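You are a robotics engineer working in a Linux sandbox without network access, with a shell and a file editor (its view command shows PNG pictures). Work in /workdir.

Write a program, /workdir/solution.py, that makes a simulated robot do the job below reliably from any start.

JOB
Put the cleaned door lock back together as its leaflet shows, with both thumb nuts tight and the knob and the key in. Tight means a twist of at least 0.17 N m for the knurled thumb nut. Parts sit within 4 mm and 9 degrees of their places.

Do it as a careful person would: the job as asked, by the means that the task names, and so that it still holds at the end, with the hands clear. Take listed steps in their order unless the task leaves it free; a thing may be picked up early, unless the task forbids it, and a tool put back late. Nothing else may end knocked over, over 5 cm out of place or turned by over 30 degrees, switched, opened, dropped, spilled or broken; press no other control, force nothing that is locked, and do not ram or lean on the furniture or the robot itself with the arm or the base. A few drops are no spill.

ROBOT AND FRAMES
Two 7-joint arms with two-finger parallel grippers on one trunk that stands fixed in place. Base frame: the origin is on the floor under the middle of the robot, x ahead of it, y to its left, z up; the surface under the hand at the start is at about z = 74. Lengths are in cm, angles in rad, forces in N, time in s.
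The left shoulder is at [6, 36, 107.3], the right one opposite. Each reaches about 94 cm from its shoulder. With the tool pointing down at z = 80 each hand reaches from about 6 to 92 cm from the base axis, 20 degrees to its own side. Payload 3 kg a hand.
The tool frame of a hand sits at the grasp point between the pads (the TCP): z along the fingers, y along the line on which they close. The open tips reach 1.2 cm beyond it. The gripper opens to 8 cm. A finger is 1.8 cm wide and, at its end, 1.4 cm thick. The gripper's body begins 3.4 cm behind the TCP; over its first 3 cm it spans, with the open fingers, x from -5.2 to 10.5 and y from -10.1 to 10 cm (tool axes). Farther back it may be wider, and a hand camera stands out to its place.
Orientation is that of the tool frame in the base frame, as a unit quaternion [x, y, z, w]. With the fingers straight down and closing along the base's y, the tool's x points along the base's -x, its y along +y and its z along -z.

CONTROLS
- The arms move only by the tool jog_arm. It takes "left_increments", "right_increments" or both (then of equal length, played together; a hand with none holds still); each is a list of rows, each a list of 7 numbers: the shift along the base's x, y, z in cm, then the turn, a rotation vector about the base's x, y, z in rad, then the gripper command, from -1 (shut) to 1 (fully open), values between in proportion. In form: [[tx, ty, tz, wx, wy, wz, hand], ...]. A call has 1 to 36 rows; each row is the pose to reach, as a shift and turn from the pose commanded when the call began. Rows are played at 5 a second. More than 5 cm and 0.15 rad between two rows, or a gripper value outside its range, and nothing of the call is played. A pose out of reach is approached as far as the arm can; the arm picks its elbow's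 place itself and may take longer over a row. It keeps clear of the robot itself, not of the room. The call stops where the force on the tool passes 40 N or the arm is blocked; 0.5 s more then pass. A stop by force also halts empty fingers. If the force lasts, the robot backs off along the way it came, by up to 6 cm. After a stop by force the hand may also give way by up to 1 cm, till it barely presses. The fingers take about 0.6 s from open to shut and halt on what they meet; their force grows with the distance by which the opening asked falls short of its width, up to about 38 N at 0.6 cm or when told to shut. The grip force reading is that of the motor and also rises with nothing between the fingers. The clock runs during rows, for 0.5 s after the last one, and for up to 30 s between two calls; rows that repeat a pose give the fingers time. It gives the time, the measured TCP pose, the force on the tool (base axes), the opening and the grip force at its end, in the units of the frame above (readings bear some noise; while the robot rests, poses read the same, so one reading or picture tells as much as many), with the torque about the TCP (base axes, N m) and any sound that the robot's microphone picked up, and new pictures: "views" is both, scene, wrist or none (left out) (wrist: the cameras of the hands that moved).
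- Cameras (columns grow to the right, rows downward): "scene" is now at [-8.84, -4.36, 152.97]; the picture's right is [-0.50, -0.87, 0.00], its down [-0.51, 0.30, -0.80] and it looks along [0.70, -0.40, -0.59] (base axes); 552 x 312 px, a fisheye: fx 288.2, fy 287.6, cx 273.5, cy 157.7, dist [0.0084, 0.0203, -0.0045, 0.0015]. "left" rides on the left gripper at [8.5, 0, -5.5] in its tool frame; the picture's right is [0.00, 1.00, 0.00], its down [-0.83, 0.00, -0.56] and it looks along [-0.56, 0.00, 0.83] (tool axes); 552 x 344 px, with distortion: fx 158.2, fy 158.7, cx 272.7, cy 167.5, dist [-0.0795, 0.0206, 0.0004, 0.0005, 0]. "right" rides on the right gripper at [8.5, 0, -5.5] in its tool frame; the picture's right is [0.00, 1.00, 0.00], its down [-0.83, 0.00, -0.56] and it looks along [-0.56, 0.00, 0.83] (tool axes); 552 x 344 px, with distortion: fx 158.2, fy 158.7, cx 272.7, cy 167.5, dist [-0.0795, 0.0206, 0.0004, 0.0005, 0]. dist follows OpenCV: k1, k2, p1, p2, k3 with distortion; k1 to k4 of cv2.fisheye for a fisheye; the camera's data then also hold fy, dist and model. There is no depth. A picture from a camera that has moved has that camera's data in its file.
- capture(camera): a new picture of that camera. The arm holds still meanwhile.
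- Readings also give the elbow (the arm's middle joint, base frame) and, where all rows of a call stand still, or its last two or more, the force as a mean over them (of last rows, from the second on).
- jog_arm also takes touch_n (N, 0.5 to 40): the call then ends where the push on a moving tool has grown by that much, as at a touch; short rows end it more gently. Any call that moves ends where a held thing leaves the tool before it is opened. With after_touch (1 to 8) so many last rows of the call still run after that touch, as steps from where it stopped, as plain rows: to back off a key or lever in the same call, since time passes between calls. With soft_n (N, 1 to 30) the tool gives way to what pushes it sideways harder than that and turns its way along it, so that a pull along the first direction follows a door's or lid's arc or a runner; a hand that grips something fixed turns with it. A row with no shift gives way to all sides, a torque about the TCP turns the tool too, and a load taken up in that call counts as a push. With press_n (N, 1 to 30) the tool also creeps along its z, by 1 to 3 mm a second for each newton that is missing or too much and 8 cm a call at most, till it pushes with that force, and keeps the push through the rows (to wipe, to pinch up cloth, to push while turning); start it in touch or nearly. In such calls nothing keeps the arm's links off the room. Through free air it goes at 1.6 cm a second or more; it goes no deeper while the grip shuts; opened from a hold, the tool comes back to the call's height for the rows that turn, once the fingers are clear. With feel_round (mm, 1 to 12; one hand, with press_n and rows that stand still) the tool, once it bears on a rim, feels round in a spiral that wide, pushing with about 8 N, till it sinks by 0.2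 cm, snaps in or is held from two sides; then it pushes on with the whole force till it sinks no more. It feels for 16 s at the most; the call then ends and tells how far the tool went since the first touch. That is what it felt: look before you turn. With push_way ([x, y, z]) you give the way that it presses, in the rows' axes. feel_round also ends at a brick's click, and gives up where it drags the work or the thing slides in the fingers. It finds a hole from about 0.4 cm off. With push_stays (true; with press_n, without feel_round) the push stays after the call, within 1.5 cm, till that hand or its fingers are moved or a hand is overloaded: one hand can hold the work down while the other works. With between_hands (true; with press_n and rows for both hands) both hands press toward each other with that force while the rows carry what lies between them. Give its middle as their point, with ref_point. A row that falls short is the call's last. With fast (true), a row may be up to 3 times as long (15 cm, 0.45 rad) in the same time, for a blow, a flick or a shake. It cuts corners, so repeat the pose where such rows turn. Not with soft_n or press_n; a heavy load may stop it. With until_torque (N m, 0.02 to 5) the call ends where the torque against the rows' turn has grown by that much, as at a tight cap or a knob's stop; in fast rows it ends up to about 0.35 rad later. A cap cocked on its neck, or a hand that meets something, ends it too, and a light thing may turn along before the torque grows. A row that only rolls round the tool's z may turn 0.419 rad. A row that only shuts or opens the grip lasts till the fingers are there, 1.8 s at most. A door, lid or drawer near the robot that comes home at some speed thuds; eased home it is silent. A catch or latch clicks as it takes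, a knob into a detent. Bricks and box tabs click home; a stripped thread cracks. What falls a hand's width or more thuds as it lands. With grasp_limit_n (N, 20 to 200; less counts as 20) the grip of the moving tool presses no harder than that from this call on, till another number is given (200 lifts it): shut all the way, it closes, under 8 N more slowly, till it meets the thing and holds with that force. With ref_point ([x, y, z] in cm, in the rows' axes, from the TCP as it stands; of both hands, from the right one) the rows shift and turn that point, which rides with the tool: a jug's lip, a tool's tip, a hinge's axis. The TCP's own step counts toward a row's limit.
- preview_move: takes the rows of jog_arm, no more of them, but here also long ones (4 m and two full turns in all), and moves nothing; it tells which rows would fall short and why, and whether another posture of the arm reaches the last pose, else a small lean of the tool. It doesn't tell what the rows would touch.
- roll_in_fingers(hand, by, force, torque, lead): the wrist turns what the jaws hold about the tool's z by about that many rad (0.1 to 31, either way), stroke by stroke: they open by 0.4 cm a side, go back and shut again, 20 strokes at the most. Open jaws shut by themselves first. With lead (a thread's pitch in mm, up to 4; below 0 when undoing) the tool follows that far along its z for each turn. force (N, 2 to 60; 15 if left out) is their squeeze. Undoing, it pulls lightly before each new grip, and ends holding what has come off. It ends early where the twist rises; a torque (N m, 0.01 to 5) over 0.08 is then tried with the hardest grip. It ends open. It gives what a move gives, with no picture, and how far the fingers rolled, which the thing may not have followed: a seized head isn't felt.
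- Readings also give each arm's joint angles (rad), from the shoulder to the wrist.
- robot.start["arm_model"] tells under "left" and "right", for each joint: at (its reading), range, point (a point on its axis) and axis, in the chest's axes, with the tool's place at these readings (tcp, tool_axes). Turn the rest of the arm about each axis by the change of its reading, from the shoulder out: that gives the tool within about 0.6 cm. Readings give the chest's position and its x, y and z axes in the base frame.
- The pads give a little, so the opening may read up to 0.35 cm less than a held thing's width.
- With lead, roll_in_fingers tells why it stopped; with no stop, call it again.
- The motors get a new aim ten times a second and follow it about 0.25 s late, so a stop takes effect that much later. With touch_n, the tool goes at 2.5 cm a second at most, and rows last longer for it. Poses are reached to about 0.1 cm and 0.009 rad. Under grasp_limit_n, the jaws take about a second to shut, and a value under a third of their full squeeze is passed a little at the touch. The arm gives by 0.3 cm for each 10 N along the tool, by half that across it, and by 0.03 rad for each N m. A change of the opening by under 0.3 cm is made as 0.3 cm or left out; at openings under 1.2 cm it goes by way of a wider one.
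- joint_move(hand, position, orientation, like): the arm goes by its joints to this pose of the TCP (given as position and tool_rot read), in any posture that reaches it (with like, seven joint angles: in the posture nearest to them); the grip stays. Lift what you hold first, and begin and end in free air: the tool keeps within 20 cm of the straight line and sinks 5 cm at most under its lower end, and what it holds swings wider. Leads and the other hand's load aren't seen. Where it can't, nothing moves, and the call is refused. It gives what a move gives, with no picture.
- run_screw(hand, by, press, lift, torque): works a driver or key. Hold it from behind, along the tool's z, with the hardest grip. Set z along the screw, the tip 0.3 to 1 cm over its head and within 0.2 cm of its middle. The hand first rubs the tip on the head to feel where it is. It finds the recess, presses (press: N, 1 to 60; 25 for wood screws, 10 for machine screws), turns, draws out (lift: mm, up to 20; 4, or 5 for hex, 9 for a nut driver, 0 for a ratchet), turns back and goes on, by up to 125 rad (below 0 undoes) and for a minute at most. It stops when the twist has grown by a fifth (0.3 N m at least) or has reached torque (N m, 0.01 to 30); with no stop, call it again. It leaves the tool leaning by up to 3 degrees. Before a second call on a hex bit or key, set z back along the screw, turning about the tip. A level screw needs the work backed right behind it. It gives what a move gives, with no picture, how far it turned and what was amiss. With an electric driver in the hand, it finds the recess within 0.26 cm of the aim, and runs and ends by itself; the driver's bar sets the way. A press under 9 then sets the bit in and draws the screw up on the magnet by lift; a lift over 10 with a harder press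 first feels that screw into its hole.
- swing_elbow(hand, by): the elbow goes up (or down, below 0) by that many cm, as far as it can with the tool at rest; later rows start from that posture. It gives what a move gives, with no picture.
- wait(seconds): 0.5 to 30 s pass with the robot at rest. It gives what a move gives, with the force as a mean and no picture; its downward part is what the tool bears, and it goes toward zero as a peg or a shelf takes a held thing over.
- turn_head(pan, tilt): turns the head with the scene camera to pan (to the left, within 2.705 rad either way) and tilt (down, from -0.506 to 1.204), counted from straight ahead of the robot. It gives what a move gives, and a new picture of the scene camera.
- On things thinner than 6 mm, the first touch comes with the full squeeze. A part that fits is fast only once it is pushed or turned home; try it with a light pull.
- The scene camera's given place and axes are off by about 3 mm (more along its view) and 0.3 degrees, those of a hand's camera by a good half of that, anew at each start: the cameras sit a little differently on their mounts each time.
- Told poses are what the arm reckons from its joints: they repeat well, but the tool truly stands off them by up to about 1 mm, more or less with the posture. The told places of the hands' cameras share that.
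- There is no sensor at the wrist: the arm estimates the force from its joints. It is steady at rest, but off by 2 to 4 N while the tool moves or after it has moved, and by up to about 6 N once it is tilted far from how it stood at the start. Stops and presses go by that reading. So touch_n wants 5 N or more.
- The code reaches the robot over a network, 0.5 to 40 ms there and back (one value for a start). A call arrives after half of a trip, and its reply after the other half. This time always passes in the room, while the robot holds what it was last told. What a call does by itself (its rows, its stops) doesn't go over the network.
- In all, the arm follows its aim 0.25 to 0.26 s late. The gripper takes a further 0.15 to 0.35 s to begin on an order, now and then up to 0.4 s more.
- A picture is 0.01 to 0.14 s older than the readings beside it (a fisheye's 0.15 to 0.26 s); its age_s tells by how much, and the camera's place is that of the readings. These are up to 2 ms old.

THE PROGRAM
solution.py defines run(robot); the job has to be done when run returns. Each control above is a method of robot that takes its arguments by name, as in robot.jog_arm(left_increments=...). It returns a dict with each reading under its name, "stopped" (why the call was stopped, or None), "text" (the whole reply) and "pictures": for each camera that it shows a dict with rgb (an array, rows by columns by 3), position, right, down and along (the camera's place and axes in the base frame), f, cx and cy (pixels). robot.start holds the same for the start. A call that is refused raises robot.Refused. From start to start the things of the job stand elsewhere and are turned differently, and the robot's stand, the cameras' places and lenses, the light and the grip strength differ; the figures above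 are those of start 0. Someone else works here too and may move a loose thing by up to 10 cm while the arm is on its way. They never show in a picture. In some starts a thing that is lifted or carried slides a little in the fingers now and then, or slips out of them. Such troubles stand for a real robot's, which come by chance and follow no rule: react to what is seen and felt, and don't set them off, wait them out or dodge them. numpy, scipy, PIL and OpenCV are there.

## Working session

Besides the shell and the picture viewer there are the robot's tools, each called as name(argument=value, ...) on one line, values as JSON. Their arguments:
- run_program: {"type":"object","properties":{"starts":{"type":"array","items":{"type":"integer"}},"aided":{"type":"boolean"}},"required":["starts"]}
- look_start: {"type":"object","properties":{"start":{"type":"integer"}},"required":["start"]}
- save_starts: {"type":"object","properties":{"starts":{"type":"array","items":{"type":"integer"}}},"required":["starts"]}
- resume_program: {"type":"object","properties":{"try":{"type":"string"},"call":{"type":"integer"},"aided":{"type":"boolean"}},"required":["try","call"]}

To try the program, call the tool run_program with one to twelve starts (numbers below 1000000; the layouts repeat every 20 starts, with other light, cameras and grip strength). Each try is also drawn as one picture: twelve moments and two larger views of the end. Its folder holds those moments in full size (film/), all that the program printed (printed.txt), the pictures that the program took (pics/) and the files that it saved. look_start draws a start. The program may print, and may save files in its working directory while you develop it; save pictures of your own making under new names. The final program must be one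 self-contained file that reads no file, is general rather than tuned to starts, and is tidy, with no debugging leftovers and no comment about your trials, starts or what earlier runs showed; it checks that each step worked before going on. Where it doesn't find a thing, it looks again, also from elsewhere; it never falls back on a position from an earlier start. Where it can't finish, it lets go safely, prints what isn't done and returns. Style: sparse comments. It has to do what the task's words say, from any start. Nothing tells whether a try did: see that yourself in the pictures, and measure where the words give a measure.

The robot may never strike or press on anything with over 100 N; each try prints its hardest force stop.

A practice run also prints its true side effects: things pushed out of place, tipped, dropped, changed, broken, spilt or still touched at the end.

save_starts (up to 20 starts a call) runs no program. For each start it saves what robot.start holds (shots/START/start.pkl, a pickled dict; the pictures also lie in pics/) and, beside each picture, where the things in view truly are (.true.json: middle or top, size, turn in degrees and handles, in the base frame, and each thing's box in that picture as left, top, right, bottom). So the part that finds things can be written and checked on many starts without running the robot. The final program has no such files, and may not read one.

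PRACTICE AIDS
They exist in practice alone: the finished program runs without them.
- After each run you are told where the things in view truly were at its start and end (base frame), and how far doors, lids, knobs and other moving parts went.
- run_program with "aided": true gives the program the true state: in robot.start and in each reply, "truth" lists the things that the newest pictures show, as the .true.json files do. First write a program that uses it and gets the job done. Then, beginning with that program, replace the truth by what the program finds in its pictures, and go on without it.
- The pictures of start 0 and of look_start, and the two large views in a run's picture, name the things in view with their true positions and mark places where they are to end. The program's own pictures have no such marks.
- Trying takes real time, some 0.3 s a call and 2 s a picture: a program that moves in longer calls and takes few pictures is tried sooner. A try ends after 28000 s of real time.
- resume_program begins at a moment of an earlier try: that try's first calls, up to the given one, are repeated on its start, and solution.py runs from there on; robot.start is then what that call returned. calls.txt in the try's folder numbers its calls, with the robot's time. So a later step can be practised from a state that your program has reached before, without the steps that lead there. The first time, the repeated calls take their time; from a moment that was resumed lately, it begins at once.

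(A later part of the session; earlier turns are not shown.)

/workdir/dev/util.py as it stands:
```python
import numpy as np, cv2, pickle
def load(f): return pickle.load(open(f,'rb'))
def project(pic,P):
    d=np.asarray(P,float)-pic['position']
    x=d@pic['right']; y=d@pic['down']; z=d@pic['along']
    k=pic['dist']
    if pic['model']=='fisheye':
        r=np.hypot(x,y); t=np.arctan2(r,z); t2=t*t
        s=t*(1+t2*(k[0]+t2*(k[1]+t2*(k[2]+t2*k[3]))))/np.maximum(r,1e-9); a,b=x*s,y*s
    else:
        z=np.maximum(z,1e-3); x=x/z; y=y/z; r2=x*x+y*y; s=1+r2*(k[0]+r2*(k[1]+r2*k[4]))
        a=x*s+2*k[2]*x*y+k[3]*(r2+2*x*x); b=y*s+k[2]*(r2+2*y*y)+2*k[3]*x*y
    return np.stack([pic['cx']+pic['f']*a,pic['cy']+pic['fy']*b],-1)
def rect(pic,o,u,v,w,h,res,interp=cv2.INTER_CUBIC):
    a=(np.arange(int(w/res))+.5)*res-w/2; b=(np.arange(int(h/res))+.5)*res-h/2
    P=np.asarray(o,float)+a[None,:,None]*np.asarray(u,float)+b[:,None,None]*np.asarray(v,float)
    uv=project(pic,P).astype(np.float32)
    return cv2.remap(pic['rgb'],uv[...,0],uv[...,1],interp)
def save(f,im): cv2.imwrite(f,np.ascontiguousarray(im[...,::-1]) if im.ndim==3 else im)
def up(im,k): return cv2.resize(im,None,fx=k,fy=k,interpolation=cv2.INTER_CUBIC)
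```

View /workdir/tmp/a.png

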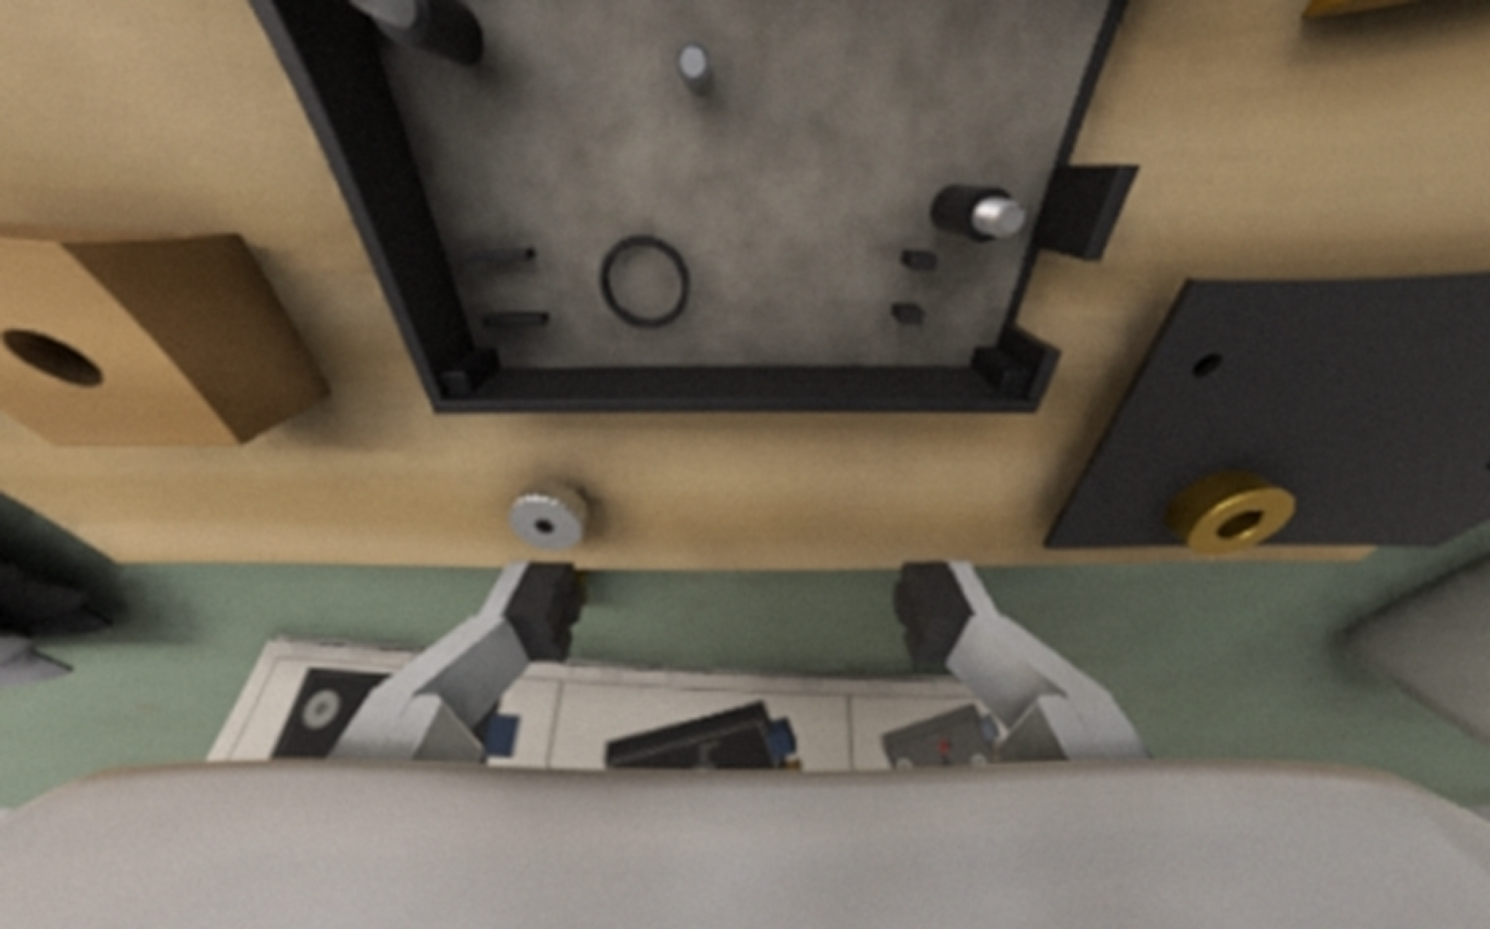

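View /workdir/tmp/c.png

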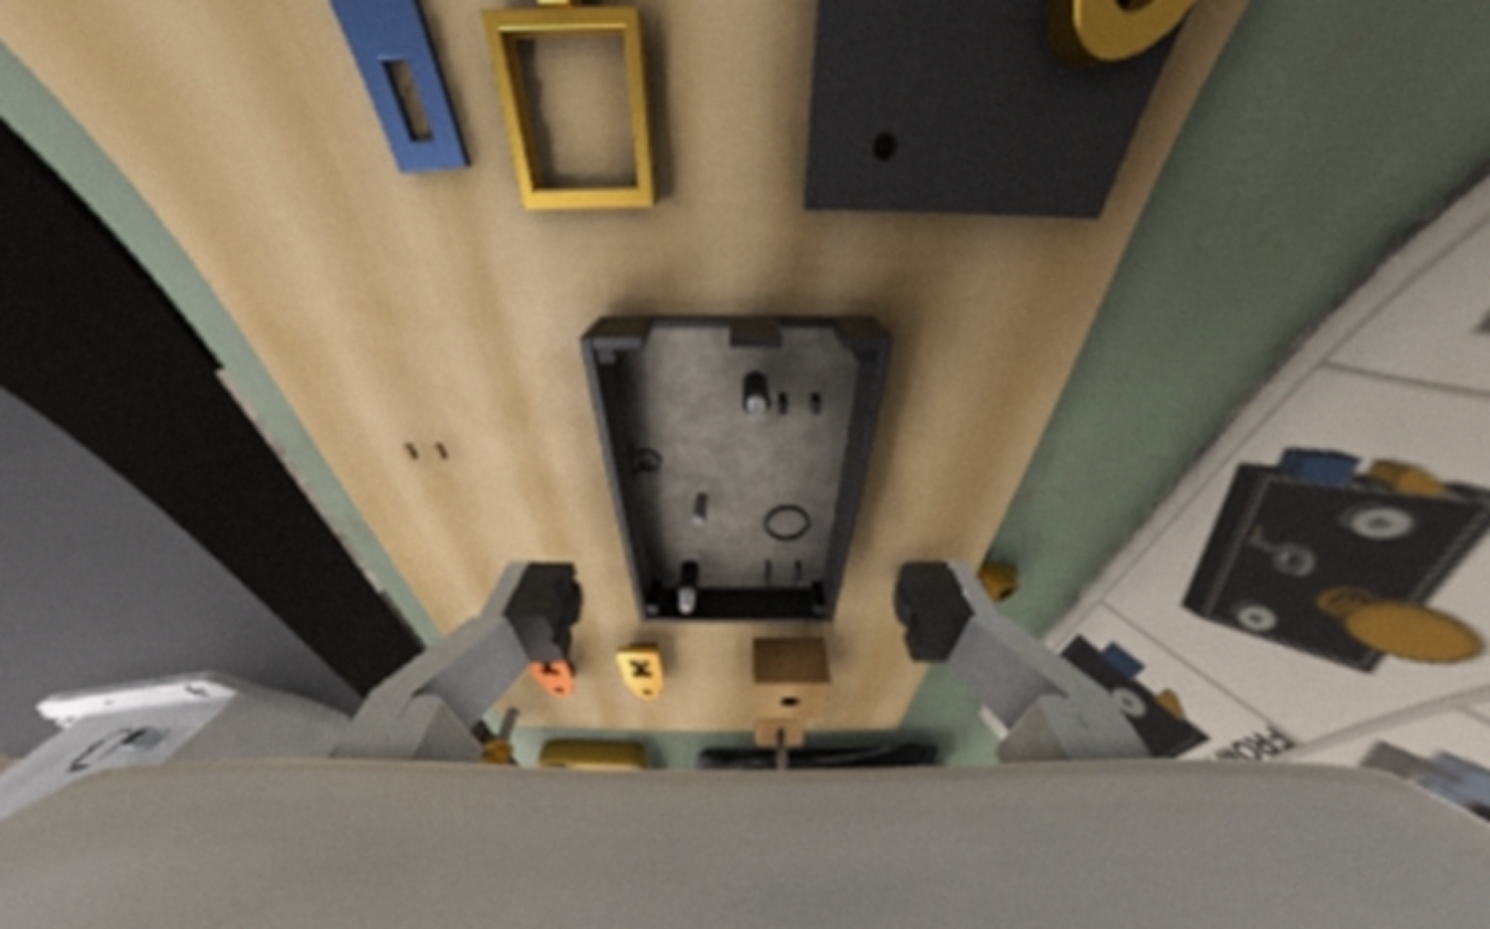

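```bash
cd /workdir; cat > dev/base.py <<'E'
import numpy as np, cv2, pickle, time
from scipy.spatial.transform import Rotation as Rot

DOWN = np.array([[-1.,0,0],[0,1,0],[0,0,-1]])
def rz(a): return Rot.from_rotvec([0,0,a]).as_matrix()
def ry(a): return Rot.from_rotvec([0,a,0]).as_matrix()
def rx(a): return Rot.from_rotvec([a,0,0]).as_matrix()
CAM = np.array([8.5,0,-5.5])
rad=np.radians
def split(R,near=0.):
    q=Rot.from_matrix(R@DOWN.T).as_quat()
    yaw=2*np.arctan2(q[2],q[3]); yaw=near+(yaw-near+np.pi)%(2*np.pi)-np.pi
    return yaw, Rot.from_matrix(R@DOWN.T@rz(-yaw)).as_rotvec()
def join(yaw,lean=(0,0,0)): return Rot.from_rotvec(lean).as_matrix()@rz(yaw)@DOWN
class Arm:
    def __init__(s, robot, side):
        s.r=robot; s.side=side; s.read(robot.start); s.yaw=0.; s.sync(); s.w=min(8,robot.start[side+'_width']); s.n=0
    def read(s,o):
        s.o=o
        s.mp=np.array(o[s.side+'_position']); s.mR=Rot.from_quat(o[s.side+'_tool_rot']).as_matrix()
        s.f=np.array(o[s.side+'_contact_force']); s.width=o[s.side+'_width']
    def sync(s): s.p=s.mp.copy(); s.yaw,s.lean=split(s.mR,s.yaw)
    def go(s,p=None,yaw=None,lean=None,w=None,step=4.5,turn=0.14,hold=0,quiet=False,**kw):
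        p=s.p if p is None else np.array(p,float); yaw=s.yaw if yaw is None else yaw; lean=s.lean if lean is None else np.array(lean,float)
        if w is not None: s.w=w
        n=int(max(1,np.ceil(np.linalg.norm(p-s.p)/step),np.ceil(np.hypot(yaw-s.yaw,np.linalg.norm(lean-s.lean))/turn)))
        way=[(s.p+(p-s.p)*i/n,s.yaw+(yaw-s.yaw)*i/n,s.lean+(lean-s.lean)*i/n) for i in range(1,n+1)]
        way+=way[-1:]*hold
        while way:
            part,way=way[:20],way[20:]
            R0=join(s.yaw,s.lean)
            rows=[[float(x) for x in [*(q-s.p),*Rot.from_matrix(join(y,l)@R0.T).as_rotvec(),s.w/4-1]] for q,y,l in part]
            o=s.r.jog_arm(**{s.side+'_increments':rows},**kw); s.read(o)
            s.p,s.yaw,s.lean=part[-1]
            if o['stopped'] or 'press_n' in kw or 'soft_n' in kw: s.sync()
            elif np.linalg.norm(s.p-s.mp)>0.3: print('SHORT',o['text'][-600:]); s.sync()
            if o['stopped']: break
        if not quiet: print('go',np.round(p,2),'->',s.mp,'err',np.round(s.mp-p,2),np.round(Rot.from_matrix(s.mR@join(yaw,lean).T).as_rotvec(),3),'w',s.width,'f',s.f,o['stopped'])
        return o
    def snap(s,name=None):
        o=s.r.capture(camera=s.side); pic=o['pictures'][s.side]
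        if name: pickle.dump(dict(pic=pic,truth=o.get('truth'),p=s.mp,R=s.mR,w=s.width),open(name+'.pkl','wb'))
        return pic
E
cat > dev/p_tour.py <<'E'
def run(robot):
    L=Arm(robot,'left'); A=Arm(robot,'right')
    L.go([35,48,108],0,[0,0,0])
    def view(name,xy,z,yaw,off=0,tilt=0):
        lean=rz(rad(yaw))@np.array([0,rad(tilt),0])
        R=join(rad(yaw),lean)
        c=np.array([xy[0],xy[1],z+5.5])-rz(rad(yaw))@np.array([off,0,0])
        p=c-R@CAM
        A.go([*A.p[:2],max(A.p[2],86)],quiet=True)
        A.go([*p[:2],max(p[2],86)],rad(yaw),lean,quiet=True)
        o=A.go(p,hold=2); print(name,o['right_joint angles'],o.get("right joints allow a turn about the tool's z of"),o['right_elbow'])
        A.snap(name)
    for k,(xy,yaw) in enumerate([((48,-6.5),0),((48,-2),0),((48,-11),0),((48,-6.5),90),((48,-6.5),180),((46,-3),180),((46,-10),180)]):
        view(f'case_{k}',xy,80.5,yaw)
    for k,yaw in enumerate([180,90,0]):
        view(f'case_o{k}',(48,-6.5),80.5,yaw,off=9)
    view('case_o3',(48,-6.5),80.5,-50,off=12)
    for n,xy,z,ys in [('lev1',(42,-21.5),78.5,(0,90)),('lev2',(36,-21.5),78.5,(0,90)),('spring',(35.5,-16),78.5,(27,117)),('nut',(39.7,-7.3),79.5,(0,90)),('fol',(31.1,-26.5),78.5,(13,103,193)),
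                      ('dead',(31.6,11.7),79,(130,40,-40)),('latch',(43.1,19.2),79.5,(-12,78,168)),('cover',(54.5,11.5),79.5,(180,90,0))]:
        view(n+'_0',xy,z,ys[0])
        for i,y in enumerate(ys):
            view(n+f'_{i+1}',xy,z,y,off=8 if n!='fol' else 6)
    view('knob_0',(57.6,-25.6),83,0,off=9)
    view('knob_1',(57.6,-25.6),83,-50,off=16)
    view('key_0',(51.2,-29.1),83.5,0,off=8.5)
    view('key_1',(51.2,-29.1),83.5,0,off=0)
    view('key_2',(51.2,-29.1),79.,0,off=15)
    view('key_3',(51.2,-29.1),83.5,90,off=4.5)
    A.go([45,-20,95],0,[0,0,0])
    for w in [8,6,4,3,2,1,0]:
        A.go(w=w,hold=5); A.snap(f'w{w}')
E
cat dev/base.py dev/p_tour.py > solution.py
```

```text
(no output)
```

run_program(starts=[0], aided=true)

```text
start 0: the program ran to its end; ended at 215 s after 196 calls; force stops 0; side effects: none; picture: runs/005_start0/film.png
truly, at the start (base frame, cm): brass latch bolt middle [43.1, 19.2, 75.7], turned 78.0 degrees; brass follower middle [31.1, -26.5, 75.7], turned 13.0 degrees; coil spring middle [35.5, -16.0, 75.5], turned -153.0 degrees; blued dead bolt middle [31.6, 11.7, 75.7], turned -140.0 degrees; brass lever middle [42.0, -21.5, 76.1], turned -90.0 degrees; copper lever middle [36.0, -21.5, 76.1], turned -90.0 degrees; black lock cover middle [54.5, 11.5, 76.6], turned -90.0 degrees; brass door knob middle [57.6, -25.6, 78.1], turned -141.0 degrees; old door key middle [51.3, -29.1, 78.3], turned -90.0 degrees; knurled thumb nut middle [39.7, -7.3, 75.5], turned -69.0 degrees; knurled thumb nut middle [36.3, -31.7, 75.5], turned -105.0 degrees; scrap tray middle [34.9, -43.3, 75.1], turned -90.0 degrees; folded grey t-shirt middle [55.6, -46.3, 77.1], turned -89.0 degrees; folded grey t-shirt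 middle [55.4, -47.1, 75.0], turned -91.0 degrees; black lock case middle [48.0, -6.5, 76.4], turned -90.0 degrees; pale plywood board middle [45.0, -6.5, 75.9], turned -90.0 degrees
truly, at the end (base frame, cm): brass latch bolt middle [43.1, 19.2, 75.7], turned 78.0 degrees; brass follower middle [31.1, -26.5, 75.7], turned 13.0 degrees; coil spring middle [35.5, -16.0, 75.5], turned -153.0 degrees; blued dead bolt middle [31.6, 11.7, 75.7], turned -140.0 degrees; brass lever middle [42.0, -21.5, 76.1], turned -90.0 degrees; copper lever middle [36.0, -21.5, 76.1], turned -90.0 degrees; black lock cover middle [54.5, 11.5, 76.6], turned -90.0 degrees; brass door knob middle [57.6, -25.6, 78.1], turned -141.0 degrees; old door key middle [51.3, -29.3, 78.3], turned -90.0 degrees; knurled thumb nut middle [39.7, -7.3, 75.5], turned -69.0 degrees; knurled thumb nut middle [36.3, -31.7, 75.5], turned -105.0 degrees; black lock case middle [48.0, -6.5, 76.4], turned -90.0 degrees; pale plywood board middle [45.0, -6.5, 75.9], turned -90.0 degrees; scrap tray middle [34.9, -43.3, 75.1], turned -90.0 degrees; folded grey t-shirt middle [55.6, -46.3, 77.1], turned -89.0 degrees; folded grey t-shirt middle [55.4, -47.1, 75.0], turned -91.0 degrees
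, -6.9, 118.6]
go [55.  11.5 79.5] -> [55.04 11.46 79.54] err [ 0.04 -0.04  0.04] [0.004 0.002 0.004] w 7.99 f [ 0.6 -4.1 -2.2] None
cover_3 [-1.595, -1.159, 2.138, 1.574, 1.098, 1.056, 0.216] [1.92, -4.189] [13.7, -5.4, 115.9]
go [ 57.1 -25.6  83. ] -> [ 57.09 -25.64  83.05] err [-0.01 -0.04  0.05] [0.004 0.002 0.004] w 7.99 f [ 0.8 -1.2 -0.9] None
knob_0 [-1.747, -0.873, 1.97, 2.227, 1.136, 0.895, -0.534] [2.618, -3.665] [18.11, -11.53, 125.19]
go [ 52.78 -19.85  83.  ] -> [ 52.77 -19.84  83.09] err [-0.01  0.01  0.09] [ 0.004 -0.002  0.004] w 7.99 f [ 1.6 -1.3 -0.6] None
knob_1 [-1.497, -0.951, 1.878, 2.307, 1.246, 0.96, 0.407] [1.571, -4.712] [11.9, -8.3, 123.62]
go [ 51.2 -29.1  83.5] -> [ 51.23 -29.08  83.56] err [0.03 0.02 0.06] [0.004 0.    0.004] w 7.99 f [ 2.6  0.8 -0.1] None
key_0 [-1.618, -0.787, 1.878, 2.44, 1.164, 0.829, -0.632] [2.793, -3.491] [15.0, -12.19, 127.8]
go [ 59.7 -29.1  83.5] -> [ 59.75 -29.09  83.52] err [0.05 0.01 0.02] [0.004 0.    0.002] w 7.99 f [ 1.1  0.  -1.5] None
key_1 [-1.866, -0.883, 1.984, 2.161, 1.108, 0.915, -0.578] [2.618, -3.491] [21.02, -12.81, 124.8]
go [ 44.7 -29.1  79. ] -> [ 44.72 -29.12  79.03] err [ 0.02 -0.02  0.03] [0.002 0.    0.004] w 7.99 f [ 2.2 -0.5 -0.9] None
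key_2 [-1.566, -0.754, 1.99, 2.594, 1.349, 0.698, -0.735] [2.793, -3.491] [13.41, -11.9, 128.0]
go [ 51.2 -25.1  83.5] -> [ 51.2  -25.09  83.53] err [0.   0.01 0.03] [-0.001  0.001  0.001] w 7.99 f [ 0.3 -0.8  0.7] None
key_3 [-1.731, -0.524, 2.072, 2.45, 0.869, 0.609, -1.943] [4.189, -2.094] [16.22, -18.19, 132.69]
go [ 45. -20.  95.] -> [ 45.   -19.98  95.06] err [0.   0.02 0.06] [ 0.     0.004 -0.002] w 7.99 f [ 2.4 -2.  -2. ] None
go [ 45. -20.  95.] -> [ 45.   -19.99  95.04] err [0.   0.01 0.04] [0.    0.004 0.004] w 7.99 f [ 1.4 -1.7 -1.1] None
go [ 45. -20.  95.] -> [ 45.   -19.99  95.04] err [0.   0.01 0.04] [0.    0.004 0.004] w 5.98 f [ 1.4 -1.7 -1.1] None
go [ 45. -20.  95.] -> [ 45.   -19.99  95.04] err [0.   0.01 0.04] [0.    0.004 0.004] w 4.01 f [ 1.3 -1.7 -1.1] None
go [ 45. -20.  95.] -> [ 45.   -19.99  95.04] err [0.   0.01 0.04] [0.    0.004 0.004] w 2.99 f [ 1.3 -1.7 -1. ] None
go [ 45. -20.  95.] -> [ 45.   -19.99  95.04] err [0.   0.01 0.04] [0.    0.004 0.004] w 2.01 f [ 1.3 -1.7 -1. ] None
go [ 45. -20.  95.] -> [ 45.   -19.99  95.04] err [0.   0.01 0.04] [0.    0.004 0.004] w 0.99 f [ 1.3 -1.7 -1.1] None
go [ 45. -20.  95.] -> [ 45.   -19.99  95.04] err [0.   0.01 0.04] [0.    0.004 0.004] w 0.0 f [ 1.3 -1.7 -1.1] None
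```

```bash
cd /workdir; grep -E "^(SHORT|case|lev|dead|latch|cover|nut|knob|key|fol|spr)" runs/005_start0/printed.txt | cut -c1-150; grep -c SHORT runs/005_start0/printed.txt; grep -A12 SHORT runs/005_start0/printed.txt | head -40
```

```text
case_0 [0.302, 0.552, 0.218, 2.072, -0.22, 0.541, 0.677] [2.094, -4.887] [27.8, -27.28, 130.0]
case_1 [0.37, 0.602, 0.22, 1.976, -0.225, 0.586, 0.742] [2.094, -4.887] [28.19, -25.4, 128.82]
case_2 [0.251, 0.506, 0.195, 2.154, -0.197, 0.499, 0.597] [2.269, -4.712] [27.29, -28.91, 131.01]
case_3 [0.227, 0.571, 0.483, 2.124, -0.499, 0.559, -0.494] [3.491, -3.491] [27.81, -27.0, 129.89]
case_4 [-0.136, 0.408, 0.735, 2.515, -0.73, 0.412, -1.901] [5.236, -2.094] [24.71, -32.99, 133.9]
case_5 [-0.047, 0.431, 0.74, 2.484, -0.738, 0.433, -1.808] [5.236, -2.094] [25.01, -31.31, 133.48]
case_6 [-0.215, 0.326, 0.759, 2.639, -0.724, 0.34, -1.932] [5.411, -2.094] [22.71, -33.8, 135.28]
case_o0 [-0.508, 0.168, 1.121, 2.651, -0.367, 0.436, -2.201] [4.363, -1.92] [17.3, -33.79, 137.89]
SHORT ft_elbow: [-7.9, 43.2, 135.89]
case_o1 [0.03, 0.463, 0.513, 2.327, -0.522, 0.456, -0.597] [3.84, -3.491] [26.41, -31.41, 132.4]
case_o2 [0.279, 0.41, 0.298, 2.349, -0.3, 0.41, 0.829] [2.269, -5.061] [24.4, -28.2, 133.11]
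case_o3 [0.422, 0.407, 0.229, 2.342, -0.234, 0.41, 1.719] [1.222, -5.934] [23.3, -26.1, 133.19]
lev1_0 [0.073, 0.386, 0.195, 2.473, -0.258, 0.298, 0.501] [2.618, -4.712] [25.2, -33.01, 133.5]
lev1_1 [0.105, 0.271, 0.201, 2.707, -0.319, 0.178, 0.611] [2.618, -4.887] [22.01, -32.71, 135.62]
lev1_2 [0.098, 0.267, 0.22, 2.716, -0.333, 0.175, -0.93] [4.189, -3.316] [21.91, -32.58, 135.61]
lev2_0 [0.021, 0.302, 0.26, 2.646, -0.367, 0.218, 0.63] [2.618, -4.887] [23.0, -33.5, 135.08]
lev2_1 [0.038, 0.201, 0.267, 2.857, -0.531, 0.106, 0.829] [2.443, -5.061] [20.0, -33.29, 136.69]
lev2_2 [0.225, 0.187, 0.147, 2.878, -0.333, 0.084, -0.869] [4.014, -3.316] [19.31, -31.7, 136.8]
spring_0 [0.176, 0.356, 0.314, 2.555, -0.424, 0.265, 0.414] [2.793, -4.538] [23.59, -30.3, 134.19]
spring_1 [0.15, 0.239, 0.309, 2.789, -0.545, 0.14, 0.52] [2.793, -4.712] [20.6, -31.29, 136.09]
spring_2 [0.211, 0.227, 0.276, 2.806, -0.469, 0.127, -1.094] [4.363, -3.142] [20.01, -30.69, 136.31]
nut_0 [0.246, 0.442, 0.307, 2.335, -0.344, 0.401, 0.843] [2.269, -5.061] [25.4, -28.61, 132.5]
nut_1 [0.305, 0.333, 0.325, 2.545, -0.37, 0.298, 0.969] [2.094, -5.236] [22.1, -28.21, 134.6]
nut_2 [0.119, 0.367, 0.494, 2.531, -0.55, 0.33, -0.457] [3.665, -3.665] [23.51, -30.01, 134.17]
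fol_0 [-0.131, 0.227, 0.318, 2.81, -0.567, 0.134, 0.517] [2.793, -4.712] [21.01, -35.4, 136.29]
fol_1 [-1.168, -0.628, 1.943, 2.857, 1.532, 0.576, -0.897] [2.967, -2.793] [4.8, -13.71, 131.09]
fol_2 [-1.222, -0.38, 2.075, 2.913, 1.471, 0.333, -2.377] [4.363, -1.222] [7.5, -19.02, 135.19]
SHORT  -0.001, 0.0]
fol_3 [-0.744, -1.105, 1.869, 3.007, 1.801, 1.072, -3.241] [5.411, -0.349] [-10.21, -10.41, 119.3]
SHORT ]
dead_0 [-0.859, -1.115, 2.012, 1.99, 1.276, 1.019, -1.785] [1.571, -2.269] [-7.88, -8.5, 118.01]
dead_1 [-0.908, -1.077, 1.995, 2.115, 1.304, 0.986, -1.958] [4.014, -2.094] [-6.21, -8.19, 119.31]
dead_2 [-0.862, -1.225, 1.908, 2.101, 1.424, 1.114, -0.435] [2.443, -3.665] [-8.02, -7.72, 115.5]
dead_3 [-0.822, -1.314, 1.857, 2.122, 1.497, 1.192, 0.942] [1.047, -4.538] [-9.4, -7.8, 113.1]
SHORT : [0.152, 0.988, 0.001, 0.0]
latch_0 [-1.88, -0.911, 2.662, 1.531, 0.52, 0.827, 0.89] [1.396, -4.538] [18.58, -9.1, 120.88]
SHORT  [0.153, 0.988, 0.001, 0.001]
latch_1 [-1.66, -0.857, 2.567, 1.693, 0.627, 0.78, 0.817] [1.396, -4.538] [13.0, -8.1, 122.71]
latch_2 [-1.674, -0.855, 2.59, 1.682, 0.597, 0.78, -0.548] [2.793, -3.142] [13.21, -8.1, 122.7]
SHORT [-0.557, 0.831, 0.0, -0.001]
latch_3 [-1.667, -0.836, 2.595, 1.712, 0.59, 0.764, -0.543] [2.793, -3.142] [12.89, -8.4, 123.3]
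SHORT 831, 0.0, 0.0]
cover_0 [-1.676, -0.766, 2.524, 1.89, 0.668, 0.703, -2.695] [5.061, -1.047] [13.49, -9.9, 125.4]
cover_1 [-1.817, -0.904, 2.508, 1.646, 0.682, 0.826, -2.754] [5.061, -1.047] [17.81, -9.09, 121.59]
cover_2 [-1.686, -1.037, 2.306, 1.588, 0.909, 0.949, -1.274] [3.316, -2.618] [15.5, -6.9, 118.6]
cover_3 [-1.595, -1.159, 2.138, 1.574, 1.098, 1.056, 0.216] [1.92, -4.189] [13.7, -5.4, 115.9]
knob_0 [-1.747, -0.873, 1.97, 2.227, 1.136, 0.895, -0.534] [2.618, -3.665] [18.11, -11.53, 125.19]
knob_1 [-1.497, -0.951, 1.878, 2.307, 1.246, 0.96, 0.407] [1.571, -4.712] [11.9, -8.3, 123.62]
key_0 [-1.618, -0.787, 1.878, 2.44, 1.164, 0.829, -0.632] [2.793, -3.491] [15.0, -12.19, 127.8]
key_1 [-1.866, -0.883, 1.984, 2.161, 1.108, 0.915, -0.578] [2.618, -3.491] [21.02, -12.81, 124.8]
key_2 [-1.566, -0.754, 1.99, 2.594, 1.349, 0.698, -0.735] [2.793, -3.491] [13.41, -11.9, 128.0]
key_3 [-1.731, -0.524, 2.072, 2.45, 0.869, 0.609, -1.943] [4.189, -2.094] [16.22, -18.19, 132.69]
7
SHORT ft_elbow: [-7.9, 43.2, 135.89]
right_position: [38.64, -9.45, 86.13]
right_tool_rot: [1.0, 0.003, 0.003, 0.0]
right_contact_force: [1.5, -1.1, -2.5]
right_ft_torque: [0.14, 0.13, 0.02]
right_width: 7.99
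right_grasp_force: 0.1
right_joint angles: [-0.532, 0.148, 1.157, 2.656, -0.328, 0.442, -2.229]
right_elbow: [16.7, -33.5, 138.1]
right joints allow a turn about the tool's z of: [4.363, -1.92]
the left forearm leant on something, up to 7 N
chest position: [-0.02, -0.01, 107.3]
chest axes: [[1.0, 0.0, 0.0001], [0.0, 1.0, 0.0], [-0.0001, 0.0, 1.0]]
--
SHORT  -0.001, 0.0]
right_contact_force: [0.6, -2.0, -3.2]
right_ft_torque: [0.4, 0.11, -0.15]
right_width: 7.99
right_grasp_force: 0.0
right_joint angles: [-0.572, -1.504, 1.581, 3.033, 1.574, 1.506, -3.112]
right_elbow: [-15.98, -12.01, 109.3]
right hand out of reach, approached as far as the arm can: row 7 (row 7: joint 4 at its end (1 is at the shoulder); short by 0.3 cm and 0.07 rad)
right joints allow a turn about the tool's z of: [5.061, -0.524]
chest position: [-0.01, -0.01, 107.3]
chest axes: [[1.0, 0.0, 0.0], [0.0, 1.0, 0.0], [0.0, 0.0, 1.0]]
head pan, tilt: [-0.524, 0.635]
stops so far: 3
--
SHORT ]
right_ft_torque: [0.09, 0.07, -0.01]
right_width: 7.99
right_grasp_force: 0.1
right_joint angles: [-0.723, -0.798, 1.682, 3.033, 1.574, 0.794, -3.215]
right_elbow: [-6.0, -14.5, 128.7]
right hand out of reach, approached as far as the arm can: row 1 (row 1: joint 4 at its end (1 is at the shoulder); short by 1.3 cm and 0.0 rad)
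right joints allow a turn about the tool's z of: [5.236, -0.349]
the left forearm leant on something, up to 6 N
chest position: [-0.01, -0.01, 107.3]
chest axes: [[1.0, 0.0, 0.0001], [0.0, 1.0, 0.0], [-0.0001, 0.0, 1.0]]
head pan, tilt: [-0.524, 0.635]
```

```bash
cd /workdir; grep -n -E "leant|out of reach|blocked" runs/005_start0/printed.txt | cut -c1-220; python3 -c "
import sys,glob,os; sys.path.insert(0,'dev')
from util import *
d='runs/005_start0/'
for n in 'case_0 case_4 case_o0 case_o3 lev1_0 fol_0 fol_3 dead_0 cover_3 knob_0 knob_1 key_0 key_1 key_2 key_3 w8'.split():
    t=load(d+n+'.pkl')['truth']
    t=t if isinstance(t,list) else t
    print(n,[ (x['centre'],x['tilt']) for x in t if 'key' in x['name']])
def c(n,r=(0,220),cc=(130,420),k=2.6): return up(load(d+n+'.pkl')['pic']['rgb'][r[0]:r[1],cc[0]:cc[1]],k)
save('tmp/a.png',np.vstack([np.hstack([c('dead_0'),c('dead_1')]),np.hstack([c('dead_2'),c('dead_3')])]))
save('tmp/b.png',np.vstack([np.hstack([c('latch_0'),c('latch_1')]),np.hstack([c('latch_2'),c('cover_3')])]))
"
```

```text
1:go [ 35.  48. 108.] -> [ 37.38  30.06 106.57] err [  2.38 -17.94  -1.43] [-0.01  -0.004 -0.002] w 7.99 f [-1.4  1.2  1.5] stopped in row 8 (left hand): the arm was blocked; the commanded pose is now the measured one
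16:go [48.5 -6.5 80.5] -> [38.98 -9.51 85.69] err [-9.52 -3.01  5.19] [ 0.    -0.004  0.002] w 7.99 f [ 5.4 -2.7 -0.7] stopped in row 2 (left hand): the arm was blocked; the commanded pose is now the measured one
28:the left forearm leant on something, up to 7 N
76:right hand out of reach, approached as far as the arm can: row 7 (row 7: joint 4 at its end (1 is at the shoulder); short by 0.3 cm and 0.07 rad)
90:right hand out of reach, approached as far as the arm can: row 1 (row 1: joint 4 at its end (1 is at the shoulder); short by 1.3 cm and 0.0 rad)
92:the left forearm leant on something, up to 6 N
112:right hand out of reach, approached as far as the arm can: row 5 (row 5: the arm would meet the other arm; short by 4.1 cm and 0.105 rad)
127:right hand out of reach, approached as far as the arm can: row 2 (row 2: the arm would meet the other arm; short by 3.3 cm and 0.0 rad)
144:right hand out of reach, approached as far as the arm can: row 1 (row 1: the arm would meet the other arm; short by 0.1 cm and 0.14 rad)
159:right hand out of reach, approached as far as the arm can: row 1 (row 1: the arm would meet the other arm; short by 0.7 cm and 0.0 rad)
case_0 [([51.3, -29.1, 78.3], 0)]
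case_4 [([51.3, -29.1, 78.3], 0)]
case_o0 [([51.3, -29.1, 78.3], 0)]
case_o3 [([51.3, -29.1, 78.3], 0)]
lev1_0 [([51.3, -29.3, 78.3], 6)]
fol_0 [([51.3, -29.3, 78.3], 6)]
fol_3 [([51.3, -29.3, 78.3], 6)]
dead_0 [([51.3, -29.3, 78.3], 6)]
cover_3 [([51.3, -29.3, 78.3], 6)]
knob_0 [([51.3, -29.3, 78.3], 6)]
knob_1 [([51.3, -29.3, 78.3], 6)]
key_0 [([51.3, -29.3, 78.3], 6)]
key_1 [([51.3, -29.3, 78.3], 6)]
key_2 [([51.3, -29.3, 78.3], 6)]
key_3 [([51.3, -29.3, 78.3], 6)]
w8 [([51.3, -29.3, 78.3], 6)]
```

View /workdir/tmp/a.png

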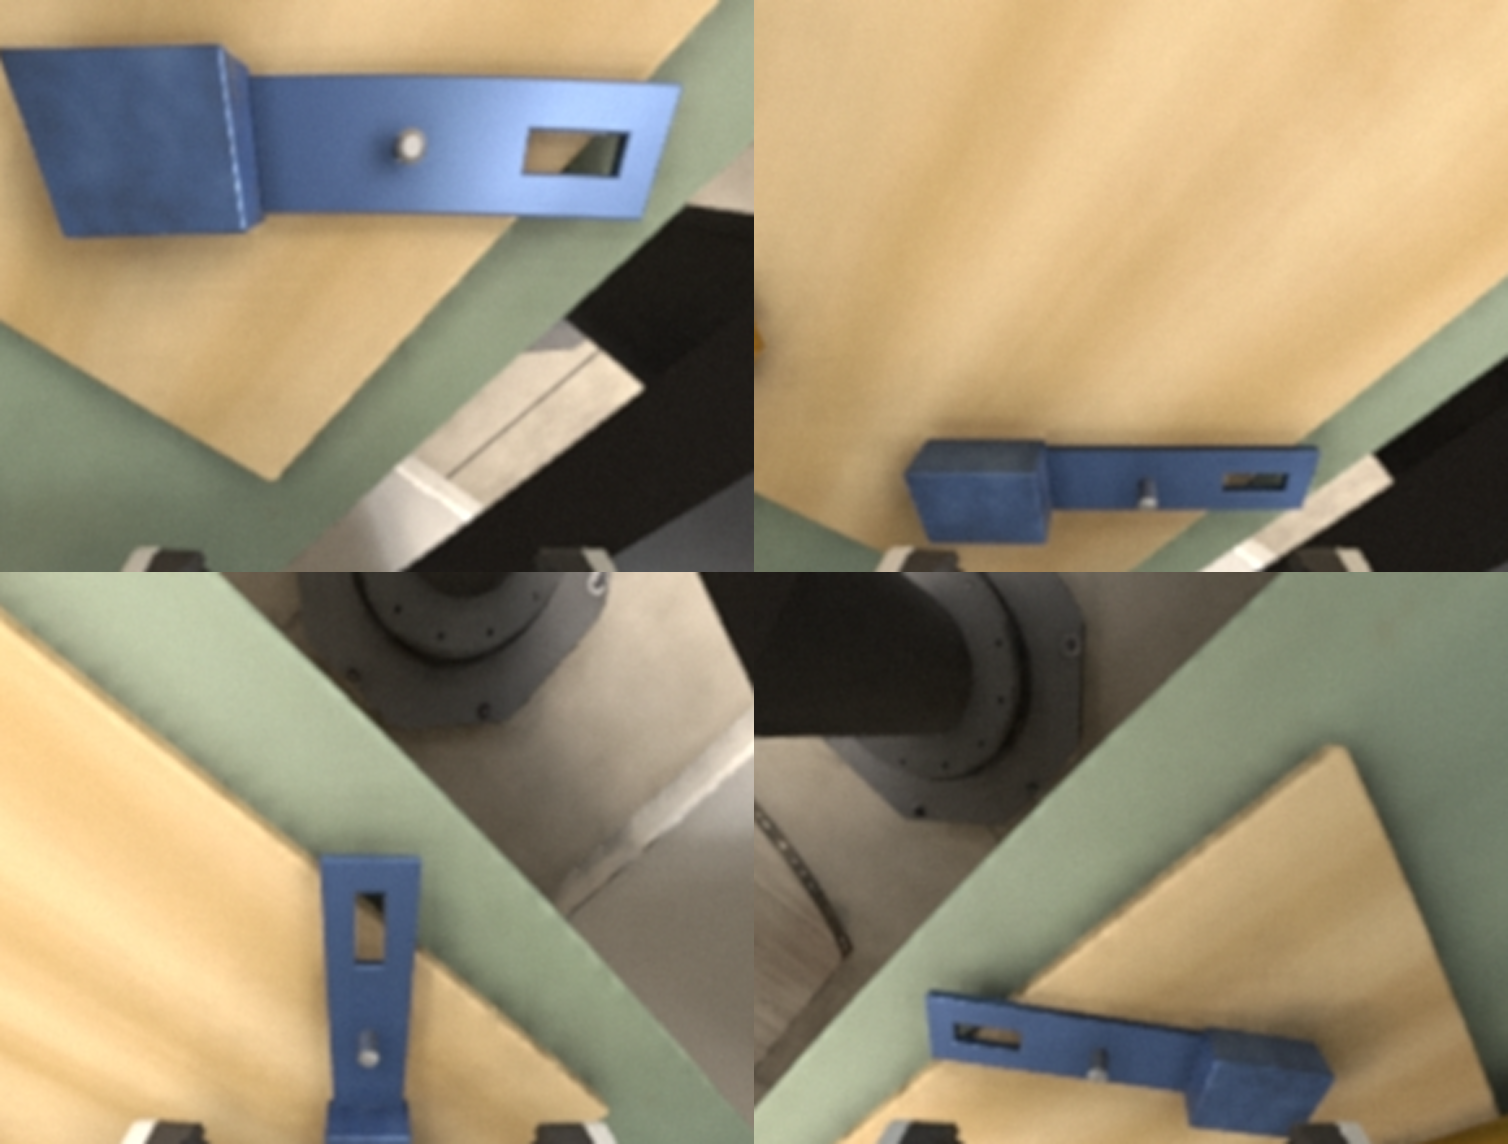

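View /workdir/tmp/b.png

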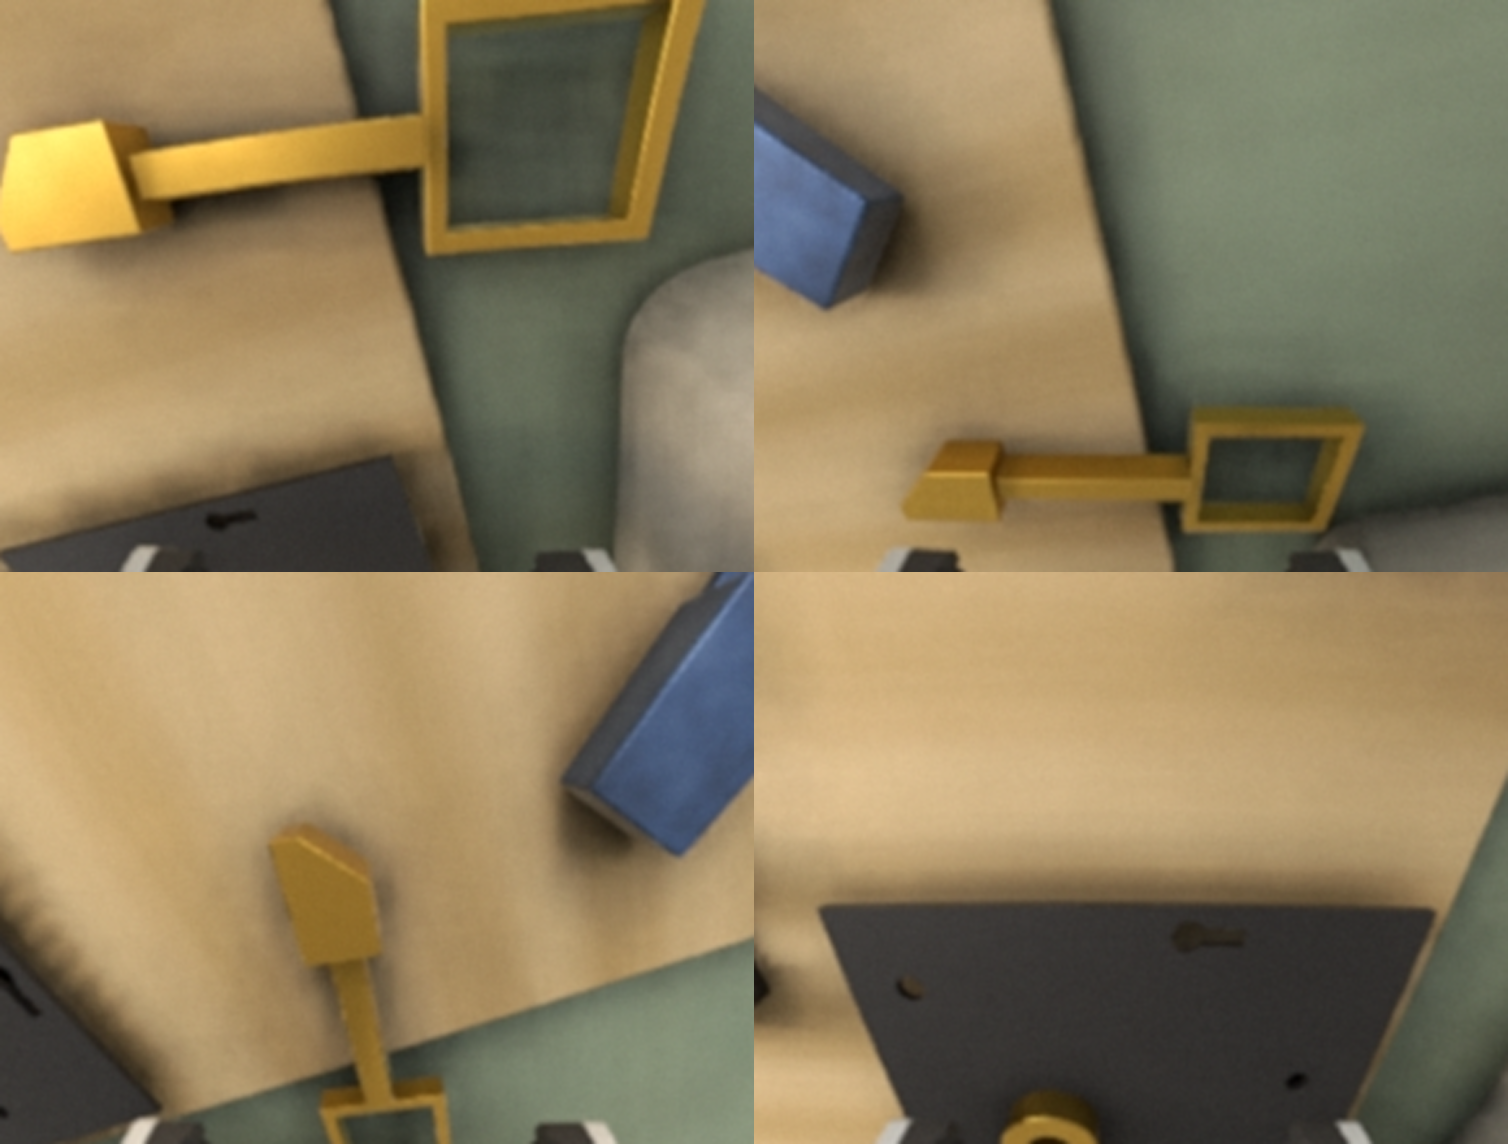

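```bash
cd /workdir; python3 -c "
import sys,glob,os; sys.path.insert(0,'dev')
from util import *
d='runs/005_start0/'
def c(n,P,h=40,k=4.6):
    pic=load(d+n+'.pkl')['pic']; u,v=project(pic,P)
    return up(cv2.getRectSubPix(pic['rgb'],(2*h,2*h),(float(round(u))+.5,float(round(v))+.5)),k)
f=[31.1,-26.5,75.7]; s=[35.5,-16,75.5]; n=[39.7,-7.3,75.5]
save('tmp/a.png',np.vstack([np.hstack([c('fol_%d'%i,f) for i in range(4)]),np.hstack([c('spring_%d'%i,s) for i in range(3)]+[c('nut_0',n)]),np.hstack([c('nut_1',n),c('knob_0',[57.6,-25.6,78]),c('knob_1',[57.6,-25.6,78]),c('key_2',[51.2,-29.2,79])])]))
save('tmp/b.png',np.vstack([np.hstack([c('lev1_0',[42,-21.5,76.3],65,3.8),c('lev2_0',[36,-21.5,76.3],65,3.8),c('lev1_1',[42,-21.5,76.3],65,3.8)]),np.hstack([c('key_0',[51.2,-29.2,79],65,3.8),c('key_1',[51.2,-29.2,79],65,3.8),c('key_3',[51.2,-29.2,79],65,3.8)])]))
"
```

```text
(no output)
```

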